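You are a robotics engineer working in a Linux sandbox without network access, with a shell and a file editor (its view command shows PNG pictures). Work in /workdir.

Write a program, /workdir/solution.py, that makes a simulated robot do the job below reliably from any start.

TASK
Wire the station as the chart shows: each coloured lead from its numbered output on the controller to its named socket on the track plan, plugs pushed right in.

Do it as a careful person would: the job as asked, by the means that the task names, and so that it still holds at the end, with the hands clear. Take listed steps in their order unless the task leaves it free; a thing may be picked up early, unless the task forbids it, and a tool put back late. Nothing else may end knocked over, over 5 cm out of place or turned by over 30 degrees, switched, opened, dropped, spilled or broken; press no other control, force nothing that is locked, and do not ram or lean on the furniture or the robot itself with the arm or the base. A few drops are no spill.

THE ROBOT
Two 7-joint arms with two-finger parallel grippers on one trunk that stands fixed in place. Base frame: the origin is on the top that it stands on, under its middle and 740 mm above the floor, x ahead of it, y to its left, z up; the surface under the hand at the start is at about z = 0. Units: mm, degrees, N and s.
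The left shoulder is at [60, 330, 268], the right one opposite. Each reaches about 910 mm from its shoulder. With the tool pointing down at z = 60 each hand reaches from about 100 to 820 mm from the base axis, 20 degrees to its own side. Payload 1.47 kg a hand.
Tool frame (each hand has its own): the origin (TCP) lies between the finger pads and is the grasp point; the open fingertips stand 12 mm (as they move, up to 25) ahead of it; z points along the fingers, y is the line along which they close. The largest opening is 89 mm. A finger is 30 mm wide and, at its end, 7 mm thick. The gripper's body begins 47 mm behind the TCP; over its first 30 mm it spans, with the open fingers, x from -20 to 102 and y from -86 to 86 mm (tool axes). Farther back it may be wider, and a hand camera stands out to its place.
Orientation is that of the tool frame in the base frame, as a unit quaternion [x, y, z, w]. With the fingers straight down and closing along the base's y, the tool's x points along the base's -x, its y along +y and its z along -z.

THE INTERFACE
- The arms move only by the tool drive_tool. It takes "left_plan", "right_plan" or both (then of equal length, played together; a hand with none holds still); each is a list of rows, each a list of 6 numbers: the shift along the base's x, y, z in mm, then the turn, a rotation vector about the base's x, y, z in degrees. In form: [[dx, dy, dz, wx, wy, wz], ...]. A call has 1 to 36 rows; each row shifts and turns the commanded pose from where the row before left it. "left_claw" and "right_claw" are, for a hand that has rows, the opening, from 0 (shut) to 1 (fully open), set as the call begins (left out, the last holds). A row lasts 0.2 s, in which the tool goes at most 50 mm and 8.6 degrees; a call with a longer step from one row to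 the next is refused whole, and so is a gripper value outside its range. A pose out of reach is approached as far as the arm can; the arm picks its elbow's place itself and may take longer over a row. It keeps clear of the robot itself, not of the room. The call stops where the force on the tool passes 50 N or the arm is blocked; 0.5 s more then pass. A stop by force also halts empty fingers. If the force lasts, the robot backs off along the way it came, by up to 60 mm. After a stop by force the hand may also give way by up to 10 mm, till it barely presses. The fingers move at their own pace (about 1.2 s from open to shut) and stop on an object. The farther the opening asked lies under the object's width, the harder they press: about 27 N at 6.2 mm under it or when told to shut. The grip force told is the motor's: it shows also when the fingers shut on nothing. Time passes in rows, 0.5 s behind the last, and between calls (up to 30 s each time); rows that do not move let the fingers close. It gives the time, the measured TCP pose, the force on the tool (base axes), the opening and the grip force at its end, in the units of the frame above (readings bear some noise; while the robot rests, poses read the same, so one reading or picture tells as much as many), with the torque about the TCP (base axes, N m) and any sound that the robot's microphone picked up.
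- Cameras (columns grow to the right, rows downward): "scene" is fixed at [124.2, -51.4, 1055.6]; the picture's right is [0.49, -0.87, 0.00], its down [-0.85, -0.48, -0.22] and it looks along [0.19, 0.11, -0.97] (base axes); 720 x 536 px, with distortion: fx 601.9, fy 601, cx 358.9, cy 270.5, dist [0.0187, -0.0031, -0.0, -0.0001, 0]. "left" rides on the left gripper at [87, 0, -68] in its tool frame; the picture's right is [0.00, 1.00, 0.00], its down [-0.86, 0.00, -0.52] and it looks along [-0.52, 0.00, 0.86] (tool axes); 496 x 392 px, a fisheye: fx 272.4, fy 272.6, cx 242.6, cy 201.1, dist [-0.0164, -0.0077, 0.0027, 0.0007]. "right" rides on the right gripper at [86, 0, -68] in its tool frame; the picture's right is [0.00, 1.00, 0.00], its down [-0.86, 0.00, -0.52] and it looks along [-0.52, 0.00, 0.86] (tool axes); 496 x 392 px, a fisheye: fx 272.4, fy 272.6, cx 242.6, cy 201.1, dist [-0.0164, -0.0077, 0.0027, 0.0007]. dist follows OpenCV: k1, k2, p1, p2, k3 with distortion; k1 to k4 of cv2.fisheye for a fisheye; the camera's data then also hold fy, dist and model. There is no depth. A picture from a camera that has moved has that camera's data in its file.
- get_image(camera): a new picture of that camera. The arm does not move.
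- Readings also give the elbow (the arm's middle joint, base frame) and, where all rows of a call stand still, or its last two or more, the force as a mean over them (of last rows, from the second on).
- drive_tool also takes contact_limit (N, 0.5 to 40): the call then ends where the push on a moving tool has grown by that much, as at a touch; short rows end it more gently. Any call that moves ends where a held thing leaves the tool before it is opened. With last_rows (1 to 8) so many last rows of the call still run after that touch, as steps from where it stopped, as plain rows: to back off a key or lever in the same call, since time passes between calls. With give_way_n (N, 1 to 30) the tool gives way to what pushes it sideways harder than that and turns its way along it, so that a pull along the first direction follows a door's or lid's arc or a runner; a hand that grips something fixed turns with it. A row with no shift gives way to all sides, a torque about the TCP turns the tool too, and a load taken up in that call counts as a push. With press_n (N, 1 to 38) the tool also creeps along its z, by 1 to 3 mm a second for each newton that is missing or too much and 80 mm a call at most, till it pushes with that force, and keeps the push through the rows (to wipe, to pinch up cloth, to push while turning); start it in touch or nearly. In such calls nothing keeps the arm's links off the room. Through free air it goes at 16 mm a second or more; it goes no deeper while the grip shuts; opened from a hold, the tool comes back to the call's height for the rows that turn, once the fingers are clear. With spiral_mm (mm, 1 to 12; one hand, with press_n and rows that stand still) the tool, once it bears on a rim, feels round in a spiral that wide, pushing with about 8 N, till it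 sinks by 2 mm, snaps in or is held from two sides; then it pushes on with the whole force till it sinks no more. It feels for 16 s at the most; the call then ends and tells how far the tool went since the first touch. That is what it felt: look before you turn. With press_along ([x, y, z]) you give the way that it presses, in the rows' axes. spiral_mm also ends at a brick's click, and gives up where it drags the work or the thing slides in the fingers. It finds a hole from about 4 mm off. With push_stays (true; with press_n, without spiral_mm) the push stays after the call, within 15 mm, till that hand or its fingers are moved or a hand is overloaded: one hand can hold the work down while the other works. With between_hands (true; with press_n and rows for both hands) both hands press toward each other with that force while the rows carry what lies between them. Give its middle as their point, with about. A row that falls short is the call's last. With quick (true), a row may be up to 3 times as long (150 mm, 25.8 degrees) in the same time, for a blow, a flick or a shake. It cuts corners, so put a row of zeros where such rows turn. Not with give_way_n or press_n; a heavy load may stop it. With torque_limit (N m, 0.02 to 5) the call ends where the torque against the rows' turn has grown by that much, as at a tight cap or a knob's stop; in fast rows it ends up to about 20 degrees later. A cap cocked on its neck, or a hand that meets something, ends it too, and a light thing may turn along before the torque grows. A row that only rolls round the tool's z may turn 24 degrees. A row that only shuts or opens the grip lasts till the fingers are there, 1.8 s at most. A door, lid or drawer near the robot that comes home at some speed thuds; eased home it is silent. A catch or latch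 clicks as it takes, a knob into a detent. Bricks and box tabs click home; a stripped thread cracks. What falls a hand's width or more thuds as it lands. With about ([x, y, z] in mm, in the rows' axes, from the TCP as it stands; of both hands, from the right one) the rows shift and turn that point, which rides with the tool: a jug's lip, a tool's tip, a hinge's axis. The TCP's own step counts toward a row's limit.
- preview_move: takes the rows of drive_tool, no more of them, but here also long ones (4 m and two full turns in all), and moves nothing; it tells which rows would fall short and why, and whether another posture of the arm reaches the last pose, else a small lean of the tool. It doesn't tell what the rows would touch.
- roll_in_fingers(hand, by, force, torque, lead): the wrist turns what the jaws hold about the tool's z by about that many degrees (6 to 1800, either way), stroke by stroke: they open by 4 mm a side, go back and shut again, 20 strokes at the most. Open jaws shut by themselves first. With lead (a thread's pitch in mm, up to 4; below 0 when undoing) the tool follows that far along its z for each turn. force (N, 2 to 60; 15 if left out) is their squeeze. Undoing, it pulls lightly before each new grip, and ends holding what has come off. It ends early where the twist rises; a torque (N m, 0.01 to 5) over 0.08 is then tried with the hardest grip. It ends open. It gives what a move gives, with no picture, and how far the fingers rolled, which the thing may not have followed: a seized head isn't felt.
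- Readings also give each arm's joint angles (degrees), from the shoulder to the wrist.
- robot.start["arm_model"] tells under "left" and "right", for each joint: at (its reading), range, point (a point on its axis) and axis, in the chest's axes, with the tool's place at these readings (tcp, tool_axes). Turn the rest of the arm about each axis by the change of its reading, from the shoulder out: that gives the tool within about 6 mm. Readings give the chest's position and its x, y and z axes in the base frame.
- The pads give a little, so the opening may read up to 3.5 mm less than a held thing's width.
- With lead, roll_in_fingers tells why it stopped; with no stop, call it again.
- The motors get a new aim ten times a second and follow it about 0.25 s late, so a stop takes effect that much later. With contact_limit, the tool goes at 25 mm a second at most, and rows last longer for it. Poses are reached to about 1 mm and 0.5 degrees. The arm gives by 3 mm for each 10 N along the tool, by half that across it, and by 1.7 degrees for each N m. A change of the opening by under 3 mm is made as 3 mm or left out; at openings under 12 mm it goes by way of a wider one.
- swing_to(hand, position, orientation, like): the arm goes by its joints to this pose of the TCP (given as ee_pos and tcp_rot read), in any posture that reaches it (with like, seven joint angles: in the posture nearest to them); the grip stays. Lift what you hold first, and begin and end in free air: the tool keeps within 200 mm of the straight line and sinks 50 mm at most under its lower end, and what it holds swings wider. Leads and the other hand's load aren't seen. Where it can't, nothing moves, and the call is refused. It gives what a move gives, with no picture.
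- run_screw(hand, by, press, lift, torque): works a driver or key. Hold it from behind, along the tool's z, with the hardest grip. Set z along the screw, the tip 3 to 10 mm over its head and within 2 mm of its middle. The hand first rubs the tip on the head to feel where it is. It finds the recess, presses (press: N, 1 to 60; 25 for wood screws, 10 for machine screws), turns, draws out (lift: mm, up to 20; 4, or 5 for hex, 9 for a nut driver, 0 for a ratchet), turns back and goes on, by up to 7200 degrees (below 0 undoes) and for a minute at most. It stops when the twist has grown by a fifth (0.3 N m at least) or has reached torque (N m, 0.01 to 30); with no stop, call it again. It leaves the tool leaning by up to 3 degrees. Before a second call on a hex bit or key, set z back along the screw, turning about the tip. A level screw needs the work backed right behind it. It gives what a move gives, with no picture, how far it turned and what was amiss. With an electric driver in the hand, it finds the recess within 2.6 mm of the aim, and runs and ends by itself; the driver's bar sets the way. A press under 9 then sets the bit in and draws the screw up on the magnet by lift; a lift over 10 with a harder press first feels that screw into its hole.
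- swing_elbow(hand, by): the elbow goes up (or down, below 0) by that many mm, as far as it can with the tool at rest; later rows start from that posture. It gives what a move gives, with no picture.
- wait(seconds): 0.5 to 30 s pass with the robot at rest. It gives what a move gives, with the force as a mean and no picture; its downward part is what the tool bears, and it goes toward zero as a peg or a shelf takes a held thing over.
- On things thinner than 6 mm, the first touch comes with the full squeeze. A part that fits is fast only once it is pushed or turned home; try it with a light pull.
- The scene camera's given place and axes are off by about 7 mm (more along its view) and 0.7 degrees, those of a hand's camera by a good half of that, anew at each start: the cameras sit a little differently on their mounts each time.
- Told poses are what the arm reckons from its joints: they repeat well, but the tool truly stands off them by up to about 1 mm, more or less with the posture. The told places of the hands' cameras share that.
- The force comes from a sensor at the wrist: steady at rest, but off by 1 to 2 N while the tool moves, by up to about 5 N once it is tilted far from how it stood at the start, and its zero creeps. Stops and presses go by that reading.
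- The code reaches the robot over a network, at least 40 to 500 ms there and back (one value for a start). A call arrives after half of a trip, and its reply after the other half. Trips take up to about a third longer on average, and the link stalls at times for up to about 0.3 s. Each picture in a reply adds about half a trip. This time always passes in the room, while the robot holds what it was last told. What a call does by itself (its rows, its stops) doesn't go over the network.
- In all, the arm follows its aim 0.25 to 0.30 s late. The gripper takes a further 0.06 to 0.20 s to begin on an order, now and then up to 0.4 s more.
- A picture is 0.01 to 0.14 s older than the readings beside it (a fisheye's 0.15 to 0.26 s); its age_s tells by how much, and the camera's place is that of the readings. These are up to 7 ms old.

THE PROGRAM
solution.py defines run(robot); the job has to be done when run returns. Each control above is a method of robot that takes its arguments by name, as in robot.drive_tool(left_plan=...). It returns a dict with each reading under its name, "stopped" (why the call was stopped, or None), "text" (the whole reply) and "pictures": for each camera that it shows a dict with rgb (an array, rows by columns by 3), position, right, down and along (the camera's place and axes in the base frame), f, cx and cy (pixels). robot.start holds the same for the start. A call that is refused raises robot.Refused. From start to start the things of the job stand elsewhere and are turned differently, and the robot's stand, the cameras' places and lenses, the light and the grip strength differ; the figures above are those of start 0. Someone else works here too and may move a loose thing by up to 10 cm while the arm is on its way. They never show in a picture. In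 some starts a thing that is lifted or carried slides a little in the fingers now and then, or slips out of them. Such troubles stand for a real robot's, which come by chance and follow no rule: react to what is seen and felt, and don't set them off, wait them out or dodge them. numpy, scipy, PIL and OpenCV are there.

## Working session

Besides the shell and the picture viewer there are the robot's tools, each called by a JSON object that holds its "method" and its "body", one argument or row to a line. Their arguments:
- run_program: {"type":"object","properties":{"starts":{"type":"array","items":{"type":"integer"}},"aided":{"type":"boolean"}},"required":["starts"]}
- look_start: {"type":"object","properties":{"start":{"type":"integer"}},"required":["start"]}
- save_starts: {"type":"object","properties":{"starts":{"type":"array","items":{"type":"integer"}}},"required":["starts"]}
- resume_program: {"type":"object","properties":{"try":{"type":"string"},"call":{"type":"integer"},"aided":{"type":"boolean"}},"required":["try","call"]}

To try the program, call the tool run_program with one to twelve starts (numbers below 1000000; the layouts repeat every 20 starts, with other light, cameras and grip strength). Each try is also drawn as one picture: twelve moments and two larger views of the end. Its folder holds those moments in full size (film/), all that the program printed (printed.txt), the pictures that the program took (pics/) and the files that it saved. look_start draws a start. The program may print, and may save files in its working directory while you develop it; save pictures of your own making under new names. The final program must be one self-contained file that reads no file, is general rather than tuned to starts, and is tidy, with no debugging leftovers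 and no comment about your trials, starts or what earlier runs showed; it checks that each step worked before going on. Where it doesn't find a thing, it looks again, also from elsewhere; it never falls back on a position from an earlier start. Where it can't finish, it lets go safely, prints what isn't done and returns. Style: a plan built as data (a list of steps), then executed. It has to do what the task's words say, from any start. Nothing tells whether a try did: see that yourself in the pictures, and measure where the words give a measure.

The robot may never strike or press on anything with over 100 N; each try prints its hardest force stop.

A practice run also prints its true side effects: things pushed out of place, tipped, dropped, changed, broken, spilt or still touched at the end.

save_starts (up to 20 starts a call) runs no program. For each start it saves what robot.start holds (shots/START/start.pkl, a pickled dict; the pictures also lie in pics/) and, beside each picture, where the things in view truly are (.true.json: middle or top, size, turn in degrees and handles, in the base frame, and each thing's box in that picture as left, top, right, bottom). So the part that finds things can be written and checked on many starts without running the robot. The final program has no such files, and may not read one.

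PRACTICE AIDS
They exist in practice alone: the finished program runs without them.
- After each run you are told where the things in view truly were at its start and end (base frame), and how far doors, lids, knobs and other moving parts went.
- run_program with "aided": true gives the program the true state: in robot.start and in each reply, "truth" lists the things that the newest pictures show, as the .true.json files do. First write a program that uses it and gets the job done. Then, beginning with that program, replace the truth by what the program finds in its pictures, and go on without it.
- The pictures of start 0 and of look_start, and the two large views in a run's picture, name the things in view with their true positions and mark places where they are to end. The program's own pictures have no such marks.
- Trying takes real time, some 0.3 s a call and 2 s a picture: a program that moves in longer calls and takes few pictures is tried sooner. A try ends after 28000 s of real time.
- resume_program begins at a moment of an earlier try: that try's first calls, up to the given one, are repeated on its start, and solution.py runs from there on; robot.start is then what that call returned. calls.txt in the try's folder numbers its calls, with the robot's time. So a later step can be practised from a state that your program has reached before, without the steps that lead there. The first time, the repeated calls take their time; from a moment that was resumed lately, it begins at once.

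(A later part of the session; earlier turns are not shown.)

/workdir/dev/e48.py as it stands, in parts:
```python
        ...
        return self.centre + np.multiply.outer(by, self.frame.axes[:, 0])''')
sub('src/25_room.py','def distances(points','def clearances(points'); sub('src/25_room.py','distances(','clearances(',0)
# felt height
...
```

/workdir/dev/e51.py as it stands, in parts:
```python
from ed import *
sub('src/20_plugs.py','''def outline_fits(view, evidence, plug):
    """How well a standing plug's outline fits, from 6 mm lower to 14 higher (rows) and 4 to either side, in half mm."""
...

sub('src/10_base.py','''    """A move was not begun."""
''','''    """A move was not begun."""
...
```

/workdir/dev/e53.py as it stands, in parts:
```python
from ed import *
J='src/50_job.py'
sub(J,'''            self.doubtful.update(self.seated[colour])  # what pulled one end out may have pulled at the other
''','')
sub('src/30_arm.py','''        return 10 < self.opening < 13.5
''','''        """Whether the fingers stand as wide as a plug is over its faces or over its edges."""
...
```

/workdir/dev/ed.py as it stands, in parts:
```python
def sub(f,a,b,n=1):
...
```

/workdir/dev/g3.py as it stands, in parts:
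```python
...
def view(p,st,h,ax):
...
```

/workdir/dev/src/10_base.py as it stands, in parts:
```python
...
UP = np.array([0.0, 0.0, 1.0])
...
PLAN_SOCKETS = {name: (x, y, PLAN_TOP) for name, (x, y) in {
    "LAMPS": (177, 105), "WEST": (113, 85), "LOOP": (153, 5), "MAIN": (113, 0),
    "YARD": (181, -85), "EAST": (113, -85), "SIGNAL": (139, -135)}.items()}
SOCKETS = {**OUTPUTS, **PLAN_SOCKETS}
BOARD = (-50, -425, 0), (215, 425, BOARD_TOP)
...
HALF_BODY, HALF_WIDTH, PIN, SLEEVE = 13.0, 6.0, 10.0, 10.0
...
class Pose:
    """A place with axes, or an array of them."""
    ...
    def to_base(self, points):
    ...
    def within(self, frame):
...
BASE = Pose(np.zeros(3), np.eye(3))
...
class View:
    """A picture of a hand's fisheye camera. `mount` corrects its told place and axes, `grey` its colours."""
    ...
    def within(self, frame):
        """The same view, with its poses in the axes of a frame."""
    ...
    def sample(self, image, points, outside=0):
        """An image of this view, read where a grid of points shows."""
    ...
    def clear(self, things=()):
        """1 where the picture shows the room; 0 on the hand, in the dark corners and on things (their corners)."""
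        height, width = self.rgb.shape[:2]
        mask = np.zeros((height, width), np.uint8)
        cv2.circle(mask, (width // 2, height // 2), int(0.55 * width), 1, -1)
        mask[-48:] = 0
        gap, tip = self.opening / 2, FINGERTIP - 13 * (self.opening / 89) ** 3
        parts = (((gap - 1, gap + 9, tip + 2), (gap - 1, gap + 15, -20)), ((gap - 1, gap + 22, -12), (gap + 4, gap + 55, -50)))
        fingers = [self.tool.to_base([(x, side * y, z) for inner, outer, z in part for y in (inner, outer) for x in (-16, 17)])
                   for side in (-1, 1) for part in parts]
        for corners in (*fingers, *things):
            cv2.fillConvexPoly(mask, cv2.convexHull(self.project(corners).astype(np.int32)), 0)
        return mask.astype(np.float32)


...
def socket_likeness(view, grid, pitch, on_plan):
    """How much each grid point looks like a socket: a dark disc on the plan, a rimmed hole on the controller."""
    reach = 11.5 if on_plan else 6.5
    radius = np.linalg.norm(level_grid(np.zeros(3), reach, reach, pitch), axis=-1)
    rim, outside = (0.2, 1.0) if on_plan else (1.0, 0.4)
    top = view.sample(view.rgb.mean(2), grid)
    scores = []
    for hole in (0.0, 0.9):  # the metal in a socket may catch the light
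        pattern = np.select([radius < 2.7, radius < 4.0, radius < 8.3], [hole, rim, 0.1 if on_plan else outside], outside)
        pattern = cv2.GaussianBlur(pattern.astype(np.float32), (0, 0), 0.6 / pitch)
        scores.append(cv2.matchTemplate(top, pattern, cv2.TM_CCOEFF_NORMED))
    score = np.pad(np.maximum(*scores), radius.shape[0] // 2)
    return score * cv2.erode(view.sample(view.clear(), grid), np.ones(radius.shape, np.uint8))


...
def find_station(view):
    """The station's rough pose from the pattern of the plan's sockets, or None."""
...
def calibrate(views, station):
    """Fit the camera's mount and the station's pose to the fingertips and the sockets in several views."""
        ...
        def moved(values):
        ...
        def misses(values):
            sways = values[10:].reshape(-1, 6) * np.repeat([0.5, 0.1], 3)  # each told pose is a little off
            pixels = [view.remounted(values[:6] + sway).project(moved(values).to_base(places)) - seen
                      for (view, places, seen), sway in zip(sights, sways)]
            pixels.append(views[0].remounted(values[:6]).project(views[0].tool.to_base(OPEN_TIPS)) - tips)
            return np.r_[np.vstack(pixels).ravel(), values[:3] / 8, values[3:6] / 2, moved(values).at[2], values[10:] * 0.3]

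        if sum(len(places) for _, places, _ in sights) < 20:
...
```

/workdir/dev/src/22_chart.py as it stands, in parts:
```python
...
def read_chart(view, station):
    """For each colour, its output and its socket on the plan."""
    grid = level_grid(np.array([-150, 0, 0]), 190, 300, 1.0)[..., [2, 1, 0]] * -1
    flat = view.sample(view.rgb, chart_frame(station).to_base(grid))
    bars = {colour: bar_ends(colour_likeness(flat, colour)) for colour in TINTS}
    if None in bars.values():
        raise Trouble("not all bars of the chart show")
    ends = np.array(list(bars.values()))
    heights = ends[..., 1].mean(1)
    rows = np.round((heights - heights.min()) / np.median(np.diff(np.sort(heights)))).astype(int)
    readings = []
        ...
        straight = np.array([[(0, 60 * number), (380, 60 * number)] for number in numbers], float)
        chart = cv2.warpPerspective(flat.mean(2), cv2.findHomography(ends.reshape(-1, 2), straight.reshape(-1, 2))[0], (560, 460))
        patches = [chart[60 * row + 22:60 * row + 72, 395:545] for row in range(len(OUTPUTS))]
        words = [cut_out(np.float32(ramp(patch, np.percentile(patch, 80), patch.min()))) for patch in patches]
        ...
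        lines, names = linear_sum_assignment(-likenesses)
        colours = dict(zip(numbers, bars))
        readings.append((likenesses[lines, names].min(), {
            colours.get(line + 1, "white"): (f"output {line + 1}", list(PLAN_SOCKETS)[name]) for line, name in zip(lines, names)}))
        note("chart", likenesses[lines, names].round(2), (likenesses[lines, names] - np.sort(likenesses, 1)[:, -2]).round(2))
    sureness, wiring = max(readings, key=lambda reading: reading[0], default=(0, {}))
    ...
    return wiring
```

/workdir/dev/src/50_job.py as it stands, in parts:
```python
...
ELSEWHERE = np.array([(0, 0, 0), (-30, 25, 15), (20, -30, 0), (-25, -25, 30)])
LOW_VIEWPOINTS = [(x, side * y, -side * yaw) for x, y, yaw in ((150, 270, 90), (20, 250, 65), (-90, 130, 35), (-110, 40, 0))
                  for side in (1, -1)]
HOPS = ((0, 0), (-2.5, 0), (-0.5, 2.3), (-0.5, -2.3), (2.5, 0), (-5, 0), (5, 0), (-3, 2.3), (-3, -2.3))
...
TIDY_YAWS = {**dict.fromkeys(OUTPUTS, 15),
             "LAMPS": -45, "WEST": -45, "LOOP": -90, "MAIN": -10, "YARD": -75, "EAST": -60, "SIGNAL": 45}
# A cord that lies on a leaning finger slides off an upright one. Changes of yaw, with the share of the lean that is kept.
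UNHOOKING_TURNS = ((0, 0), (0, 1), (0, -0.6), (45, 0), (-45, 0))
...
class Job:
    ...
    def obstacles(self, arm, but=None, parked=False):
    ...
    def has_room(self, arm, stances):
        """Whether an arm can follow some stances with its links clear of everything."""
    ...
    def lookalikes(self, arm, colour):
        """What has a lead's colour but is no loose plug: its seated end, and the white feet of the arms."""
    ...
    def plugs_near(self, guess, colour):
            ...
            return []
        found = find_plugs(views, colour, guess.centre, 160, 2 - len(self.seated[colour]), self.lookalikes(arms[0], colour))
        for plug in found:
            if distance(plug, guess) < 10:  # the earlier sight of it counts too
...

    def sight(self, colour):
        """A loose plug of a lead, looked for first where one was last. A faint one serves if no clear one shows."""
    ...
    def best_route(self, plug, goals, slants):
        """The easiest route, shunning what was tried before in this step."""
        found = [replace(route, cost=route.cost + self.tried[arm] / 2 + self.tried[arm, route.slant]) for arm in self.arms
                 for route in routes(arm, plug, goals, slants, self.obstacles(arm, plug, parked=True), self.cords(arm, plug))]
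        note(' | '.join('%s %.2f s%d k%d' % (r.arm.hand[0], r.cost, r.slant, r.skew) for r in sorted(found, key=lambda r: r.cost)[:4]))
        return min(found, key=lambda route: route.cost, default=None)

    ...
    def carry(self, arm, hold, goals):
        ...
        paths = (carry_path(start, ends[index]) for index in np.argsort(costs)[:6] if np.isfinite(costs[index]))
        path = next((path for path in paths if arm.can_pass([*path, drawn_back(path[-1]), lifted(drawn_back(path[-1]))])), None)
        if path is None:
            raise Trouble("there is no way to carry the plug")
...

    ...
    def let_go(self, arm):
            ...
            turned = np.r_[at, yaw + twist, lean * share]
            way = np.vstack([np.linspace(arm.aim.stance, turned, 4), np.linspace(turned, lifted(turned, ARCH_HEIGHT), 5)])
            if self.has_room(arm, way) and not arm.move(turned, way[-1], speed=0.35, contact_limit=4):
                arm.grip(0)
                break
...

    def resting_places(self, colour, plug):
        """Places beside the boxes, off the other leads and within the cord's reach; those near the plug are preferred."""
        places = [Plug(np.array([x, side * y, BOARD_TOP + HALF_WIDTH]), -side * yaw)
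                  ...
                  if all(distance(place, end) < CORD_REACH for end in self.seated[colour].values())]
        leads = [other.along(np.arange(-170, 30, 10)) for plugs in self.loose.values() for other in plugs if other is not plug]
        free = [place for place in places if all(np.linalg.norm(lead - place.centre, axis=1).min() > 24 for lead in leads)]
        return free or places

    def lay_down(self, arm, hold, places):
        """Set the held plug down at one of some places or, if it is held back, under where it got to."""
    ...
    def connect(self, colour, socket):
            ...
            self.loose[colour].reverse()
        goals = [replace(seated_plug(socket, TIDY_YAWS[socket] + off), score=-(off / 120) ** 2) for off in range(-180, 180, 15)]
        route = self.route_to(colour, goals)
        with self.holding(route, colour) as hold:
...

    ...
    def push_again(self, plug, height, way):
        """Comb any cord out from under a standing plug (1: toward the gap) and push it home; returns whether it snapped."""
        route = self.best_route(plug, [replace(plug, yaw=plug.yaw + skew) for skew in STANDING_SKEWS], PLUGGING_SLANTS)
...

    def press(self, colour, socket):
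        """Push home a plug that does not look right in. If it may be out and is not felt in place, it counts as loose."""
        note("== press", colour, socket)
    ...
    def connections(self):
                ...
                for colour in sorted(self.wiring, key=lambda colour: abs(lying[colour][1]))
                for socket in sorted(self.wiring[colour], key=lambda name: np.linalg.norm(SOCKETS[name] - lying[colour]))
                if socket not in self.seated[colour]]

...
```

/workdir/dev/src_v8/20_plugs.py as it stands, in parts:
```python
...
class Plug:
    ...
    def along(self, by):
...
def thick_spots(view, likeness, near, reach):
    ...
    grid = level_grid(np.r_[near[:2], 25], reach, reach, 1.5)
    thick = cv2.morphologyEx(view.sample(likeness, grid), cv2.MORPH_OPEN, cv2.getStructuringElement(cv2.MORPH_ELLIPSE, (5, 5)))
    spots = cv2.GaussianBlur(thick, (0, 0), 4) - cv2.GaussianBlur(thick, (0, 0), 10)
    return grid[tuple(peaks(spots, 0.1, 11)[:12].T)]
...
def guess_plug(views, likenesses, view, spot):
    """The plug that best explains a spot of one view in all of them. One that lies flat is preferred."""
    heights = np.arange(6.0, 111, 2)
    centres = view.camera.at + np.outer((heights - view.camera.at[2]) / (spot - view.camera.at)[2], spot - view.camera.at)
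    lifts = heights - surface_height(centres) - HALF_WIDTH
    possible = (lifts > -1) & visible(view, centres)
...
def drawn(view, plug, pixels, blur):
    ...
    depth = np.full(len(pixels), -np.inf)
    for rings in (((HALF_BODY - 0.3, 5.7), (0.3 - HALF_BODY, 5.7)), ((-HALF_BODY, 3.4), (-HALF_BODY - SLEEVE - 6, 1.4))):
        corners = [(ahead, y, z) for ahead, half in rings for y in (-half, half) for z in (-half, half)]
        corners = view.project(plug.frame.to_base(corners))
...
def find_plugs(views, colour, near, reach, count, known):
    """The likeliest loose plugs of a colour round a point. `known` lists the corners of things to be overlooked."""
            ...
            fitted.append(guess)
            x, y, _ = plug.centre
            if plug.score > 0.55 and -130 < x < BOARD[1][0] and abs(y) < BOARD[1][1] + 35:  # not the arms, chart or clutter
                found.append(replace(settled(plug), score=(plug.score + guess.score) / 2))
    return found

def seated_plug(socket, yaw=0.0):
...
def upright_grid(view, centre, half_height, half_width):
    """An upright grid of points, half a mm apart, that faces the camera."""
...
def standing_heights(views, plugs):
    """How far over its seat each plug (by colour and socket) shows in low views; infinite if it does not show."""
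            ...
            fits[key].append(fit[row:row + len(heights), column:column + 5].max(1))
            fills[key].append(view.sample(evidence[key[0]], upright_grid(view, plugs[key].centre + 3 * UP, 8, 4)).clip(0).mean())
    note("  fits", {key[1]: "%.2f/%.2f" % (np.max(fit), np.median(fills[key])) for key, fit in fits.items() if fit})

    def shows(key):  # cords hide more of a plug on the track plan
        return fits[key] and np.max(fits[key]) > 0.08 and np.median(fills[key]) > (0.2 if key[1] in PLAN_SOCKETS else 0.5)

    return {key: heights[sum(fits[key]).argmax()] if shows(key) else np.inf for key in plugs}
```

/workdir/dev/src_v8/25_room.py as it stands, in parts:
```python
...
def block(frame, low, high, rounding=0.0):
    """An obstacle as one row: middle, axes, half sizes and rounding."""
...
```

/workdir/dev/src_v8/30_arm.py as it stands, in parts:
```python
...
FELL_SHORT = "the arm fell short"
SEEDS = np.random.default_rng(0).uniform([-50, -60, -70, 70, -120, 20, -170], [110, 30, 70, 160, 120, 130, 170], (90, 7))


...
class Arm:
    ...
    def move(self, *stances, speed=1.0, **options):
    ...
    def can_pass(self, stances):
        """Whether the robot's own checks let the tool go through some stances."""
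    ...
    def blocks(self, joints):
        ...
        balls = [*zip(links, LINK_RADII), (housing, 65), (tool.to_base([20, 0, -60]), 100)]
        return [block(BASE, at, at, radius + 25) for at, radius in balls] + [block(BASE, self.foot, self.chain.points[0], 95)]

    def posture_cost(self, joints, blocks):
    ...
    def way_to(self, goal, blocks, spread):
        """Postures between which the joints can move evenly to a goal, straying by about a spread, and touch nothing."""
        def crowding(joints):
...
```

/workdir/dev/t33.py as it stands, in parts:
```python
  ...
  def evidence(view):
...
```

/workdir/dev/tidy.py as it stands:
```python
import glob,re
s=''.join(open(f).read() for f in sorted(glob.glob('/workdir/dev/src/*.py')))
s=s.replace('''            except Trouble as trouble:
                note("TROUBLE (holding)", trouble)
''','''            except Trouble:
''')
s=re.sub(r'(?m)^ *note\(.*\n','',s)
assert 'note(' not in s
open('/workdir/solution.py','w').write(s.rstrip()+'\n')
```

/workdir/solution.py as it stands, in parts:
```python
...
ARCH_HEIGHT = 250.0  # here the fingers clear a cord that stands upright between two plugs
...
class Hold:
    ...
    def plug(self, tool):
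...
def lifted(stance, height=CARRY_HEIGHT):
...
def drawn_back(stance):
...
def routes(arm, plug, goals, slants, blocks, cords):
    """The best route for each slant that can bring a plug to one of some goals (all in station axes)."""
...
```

```bash
cd /workdir/dev; python3 - <<'E'
from ed import *
B,P,C,R,A,J='src/10_base.py','src/20_plugs.py','src/22_chart.py','src/25_room.py','src/30_arm.py','src/50_job.py'
sub(B,'''(gap - 1, gap + 15, -20)), ((gap - 1''','''(gap - 1, gap + 15, -20)),
                 ((gap - 1''')
sub(B,'''        fingers = [self.tool.to_base([(x, side * y, z) for inner, outer, z in part for y in (inner, outer) for x in (-16, 17)])
''','''        fingers = [self.tool.to_base([(x, side * y, z) for *ys, z in part for y in ys for x in (-16, 17)])
''')
sub(B,'''    rim, outside = (0.2, 1.0) if on_plan else (1.0, 0.4)
''','''    rim, disc, outside = (0.2, 0.1, 1.0) if on_plan else (1.0, 0.4, 0.4)
''')
sub(B,'[hole, rim, 0.1 if on_plan else outside]','[hole, rim, disc]')
sub(B,'''            return np.r_[np.vstack(pixels).ravel(), values[:3] / 8, values[3:6] / 2, moved(values).at[2], values[10:] * 0.3]
''','''            priors = np.r_[values[:3] / 8, values[3:6] / 2, moved(values).at[2], values[10:] * 0.3]
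            return np.r_[np.vstack(pixels).ravel(), priors]
''')
sub(P,'''    thick = cv2.morphologyEx(view.sample(likeness, grid), cv2.MORPH_OPEN, cv2.getStructuringElement(cv2.MORPH_ELLIPSE, (5, 5)))
''','''    disc = cv2.getStructuringElement(cv2.MORPH_ELLIPSE, (5, 5))
    thick = cv2.morphologyEx(view.sample(likeness, grid), cv2.MORPH_OPEN, disc)
''')
sub(P,'''    heights = np.arange(6.0, 111, 2)
    centres = view.camera.at + np.outer((heights - view.camera.at[2]) / (spot - view.camera.at)[2], spot - view.camera.at)
''','''    heights, sight = np.arange(6.0, 111, 2), spot - view.camera.at
    centres = view.camera.at + np.outer((heights - view.camera.at[2]) / sight[2], sight)
''')
sub(P,'''    for rings in (((HALF_BODY - 0.3, 5.7), (0.3 - HALF_BODY, 5.7)), ((-HALF_BODY, 3.4), (-HALF_BODY - SLEEVE - 6, 1.4))):
''','''    body = (HALF_BODY - 0.3, 5.7), (0.3 - HALF_BODY, 5.7)
    sleeve = (-HALF_BODY, 3.4), (-HALF_BODY - SLEEVE - 6, 1.4)
    for rings in (body, sleeve):
''')
sub(P,'''            x, y, _ = plug.centre
            if plug.score > 0.55 and -130 < x < BOARD[1][0] and abs(y) < BOARD[1][1] + 35:  # not the arms, chart or clutter
''','''            x, y, _ = plug.centre
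            by_board = -130 < x < BOARD[1][0] and abs(y) < BOARD[1][1] + 35  # not on the arms, the chart or the clutter
            if plug.score > 0.55 and by_board:
''')
sub(P,'''            fills[key].append(view.sample(evidence[key[0]], upright_grid(view, plugs[key].centre + 3 * UP, 8, 4)).clip(0).mean())
''','''            body = upright_grid(view, plugs[key].centre + 3 * UP, 8, 4)
            fills[key].append(view.sample(evidence[key[0]], body).clip(0).mean())
''')
sub(P,'''    def shows(key):  # cords hide more of a plug on the track plan
        return fits[key] and np.max(fits[key]) > 0.08 and np.median(fills[key]) > (0.2 if key[1] in PLAN_SOCKETS else 0.5)
''','''    def shows(key):
        least_fill = 0.2 if key[1] in PLAN_SOCKETS else 0.5  # cords hide more of a plug on the track plan
        return fits[key] and np.max(fits[key]) > 0.08 and np.median(fills[key]) > least_fill
''')
sub(C,'''        chart = cv2.warpPerspective(flat.mean(2), cv2.findHomography(ends.reshape(-1, 2), straight.reshape(-1, 2))[0], (560, 460))
''','''        straightening = cv2.findHomography(ends.reshape(-1, 2), straight.reshape(-1, 2))[0]
        chart = cv2.warpPerspective(flat.mean(2), straightening, (560, 460))
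''')
sub(C,'''        readings.append((likenesses[lines, names].min(), {
            colours.get(line + 1, "white"): (f"output {line + 1}", list(PLAN_SOCKETS)[name]) for line, name in zip(lines, names)}))
''','''        wiring = {colours.get(line + 1, "white"): (f"output {line + 1}", list(PLAN_SOCKETS)[name])
                  for line, name in zip(lines, names)}
        readings.append((likenesses[lines, names].min(), wiring))
''')
sub(A,'''20, -170], [110, 30''','''20, -170],
                                         [110, 30''')
sub(A,'''        return [block(BASE, at, at, radius + 25) for at, radius in balls] + [block(BASE, self.foot, self.chain.points[0], 95)]
''','''        column = block(BASE, self.foot, self.chain.points[0], 95)
        return [block(BASE, at, at, radius + 25) for at, radius in balls] + [column]
''')
sub(A,'"""Postures between which the joints can move evenly to a goal, straying by about a spread, and touch nothing."""','"""Postures by which the joints can move evenly to a goal and touch nothing, straying by about a spread."""')
sub(J,'''LOW_VIEWPOINTS = [(x, side * y, -side * yaw) for x, y, yaw in ((150, 270, 90), (20, 250, 65), (-90, 130, 35), (-110, 40, 0))
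                  for side in (1, -1)]''','''LOW_VIEWPOINTS = [(x, side * y, -side * yaw)
                  for x, y, yaw in ((150, 270, 90), (20, 250, 65), (-90, 130, 35), (-110, 40, 0)) for side in (1, -1)]''')
sub(J,'# A cord that lies on a leaning finger slides off an upright one. Changes of yaw, with the share of the lean that is kept.','# A cord that lies on a leaning finger slides off an upright one: changes of yaw, and the share of the lean to keep.')
sub(J,'''        found = find_plugs(views, colour, guess.centre, 160, 2 - len(self.seated[colour]), self.lookalikes(arms[0], colour))
''','''        count = 2 - len(self.seated[colour])
        found = find_plugs(views, colour, guess.centre, 160, count, self.lookalikes(arms[0], colour))
''')
sub(J,'''        found = [replace(route, cost=route.cost + self.tried[arm] / 2 + self.tried[arm, route.slant]) for arm in self.arms
                 for route in routes(arm, plug, goals, slants, self.obstacles(arm, plug, parked=True), self.cords(arm, plug))]
''','''        found = []
        for arm in self.arms:
            blocks, cords = self.obstacles(arm, plug, parked=True), self.cords(arm, plug)
            found += [replace(route, cost=route.cost + self.tried[arm] / 2 + self.tried[arm, route.slant])
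                      for route in routes(arm, plug, goals, slants, blocks, cords)]
''')
sub(J,'''        path = next((path for path in paths if arm.can_pass([*path, drawn_back(path[-1]), lifted(drawn_back(path[-1]))])), None)
''','''        passable = (path for path in paths if arm.can_pass([*path, drawn_back(path[-1]), lifted(drawn_back(path[-1]))]))
        path = next(passable, None)
''')
sub(J,'''            way = np.vstack([np.linspace(arm.aim.stance, turned, 4), np.linspace(turned, lifted(turned, ARCH_HEIGHT), 5)])
            if self.has_room(arm, way) and not arm.move(turned, way[-1], speed=0.35, contact_limit=4):
''','''            high = lifted(turned, ARCH_HEIGHT)
            way = np.vstack([np.linspace(arm.aim.stance, turned, 4), np.linspace(turned, high, 5)])
            if self.has_room(arm, way) and not arm.move(turned, high, speed=0.35, contact_limit=4):
''')
sub(J,'''"""Places beside the boxes, off the other leads and within the cord's reach; those near the plug are preferred."""''','''"""Places beside the boxes, off the other leads and within the cord's reach, scored by nearness to the plug."""''')
sub(J,'''        leads = [other.along(np.arange(-170, 30, 10)) for plugs in self.loose.values() for other in plugs if other is not plug]
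        free = [place for place in places if all(np.linalg.norm(lead - place.centre, axis=1).min() > 24 for lead in leads)]
''','''        leads = [other.along(np.arange(-170, 30, 10))
                 for plugs in self.loose.values() for other in plugs if other is not plug]
        free = [place for place in places
                if all(np.linalg.norm(lead - place.centre, axis=1).min() > 24 for lead in leads)]
''')
sub(J,'''score=-(off / 120) ** 2) for off in range(-180, 180, 15)]''','''score=-(off / 120) ** 2)
                 for off in range(-180, 180, 15)]''')
sub(J,'"""Comb any cord out from under a standing plug (1: toward the gap) and push it home; returns whether it snapped."""','"""Comb any cord from under a standing plug (1: toward the gap) and push it home; returns whether it snapped."""')
sub(J,'"""Push home a plug that does not look right in. If it may be out and is not felt in place, it counts as loose."""','"""Push home a plug that does not look right in. One that may be out and is not felt in place is loose again."""')
sub(J,'''                for socket in sorted(self.wiring[colour], key=lambda name: np.linalg.norm(SOCKETS[name] - lying[colour]))
''','''                for socket in sorted(self.wiring[colour], key=lambda end: np.linalg.norm(SOCKETS[end] - lying[colour]))
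''')
E
python3 tidy.py; awk 'length>120{print FNR": "$0}' ../solution.py; wc -l ../solution.py
cat > t62.py <<'E'
# the tidy file against the logged views of a run: same results as the traced version?
import importlib.util,sys,numpy as np,pickle
spec=importlib.util.spec_from_file_location('sol','/workdir/solution.py'); S=importlib.util.module_from_spec(spec); sys.modules['sol']=S; spec.loader.exec_module(S)
f=open('/workdir/runs/039_start164/log.pkl','rb'); E=[]
while True:
    try: E.append(pickle.load(f))
    except EOFError: break
V=[S.View(e['picture'],S.Pose(e['at'],e['axes']),e['opening'],e['mount'],e['grey']) for e in E]
St=[S.Pose(*e['station']) for e in E]
st=S.find_station(V[0]); m,st=S.calibrate(V[:4],st); print(st.at.round(1),round(st.yaw,2),m.round(2))
print([ (c,[ (p.centre.round(1).tolist(),round(p.score,2)) for p in S.find_plugs([V[4].within(St[4])],c,np.array([30,300,260]),170,2,[])]) for c in ('green','white')])
print(S.read_chart(V[10],St[10]))
W=S.read_chart(V[10],St[10])
print({k[1]:float(h) for k,h in S.standing_heights([v.within(s) for v,s in zip(V[-8:],St[-8:])],{(c,s):S.seated_plug(s,S.TIDY_YAWS[s]) for c in W for s in W[c]}).items()})
E
python3 t62.py; grep -m1 "^station" ../runs/039_start164/trace.txt; grep -m4 "plug? \(green\|white\)" ../runs/039_start164/trace.txt; timeout 200 python3 dry.py 7 | cut -c1-250
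```

```text
1526 ../solution.py
[267.9 -41.2   0.4] 3.47 [-6.31  1.5   0.93 -0.11 -0.19  0.11]
[('green', [([-5.1, 188.6, 18.0], np.float64(0.92)), ([-5.0, 221.6, 18.0], np.float64(0.93))]), ('white', [([-6.2, 355.9, 18.0], np.float64(0.91)), ([-5.9, 322.8, 18.0], np.float64(0.91))])]
{'blue': ('output 1', 'LOOP'), 'yellow': ('output 2', 'YARD'), 'red': ('output 3', 'MAIN'), 'white': ('output 4', 'EAST'), 'green': ('output 5', 'WEST'), 'orange': ('output 6', 'LAMPS'), 'purple': ('output 7', 'SIGNAL')}
{'output 1': -1.0, 'LOOP': 0.5, 'output 2': 0.5, 'YARD': -1.0, 'output 3': 0.0, 'MAIN': -1.0, 'output 4': 1.0, 'EAST': 0.5, 'output 5': 0.5, 'WEST': 0.0, 'output 6': 1.0, 'LAMPS': 0.5, 'output 7': -0.5, 'SIGNAL': 0.0}
station [267.9 -41.2   0.4] 3.47 [-6.31  1.5   0.93 -0.11 -0.19  0.11]
  plug? green 1 [ -5.1 188.6  18. ] yaw 1.4 pitch 0.0  1.00 0.85
  plug? green 1 [ -5.  221.6  18. ] yaw 1.3 pitch 0.0  1.00 0.85
  plug? white 1 [ -6.2 355.9  18. ] yaw 0.2 pitch 0.0  0.99 0.83
  plug? white 1 [ -5.9 322.8  18. ] yaw 0.3 pitch 0.0  0.98 0.84
The station is wired.
7 44s  MA:l.2/0    3:r.5/75   WE:r.3/-15  5:l.2/45   1:l1.3/45   LO:l.8/-60  7:l.2/15   SI:l.1/30   4:l.9/-15  EA:l.4/0    YA:r.9/-90  2:r.2/0    LA:l.6/0    6:l1.0/30   MA:r.3 3:r.3 LA:r.1 6:l.6 YA:r.2 2:r.2 WE:r.4 5:r2.5 1:r.0 LO:r.2 7:l.1 SI:l.0 4
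```

```bash
cd /workdir/dev; rm -rf src_v9; cp -r src src_v9; cp ../solution.py final_v9.py; md5sum ../solution.py
```

```text
a897893e69cb7b0c5de399593bca2ebb  ../solution.py
```

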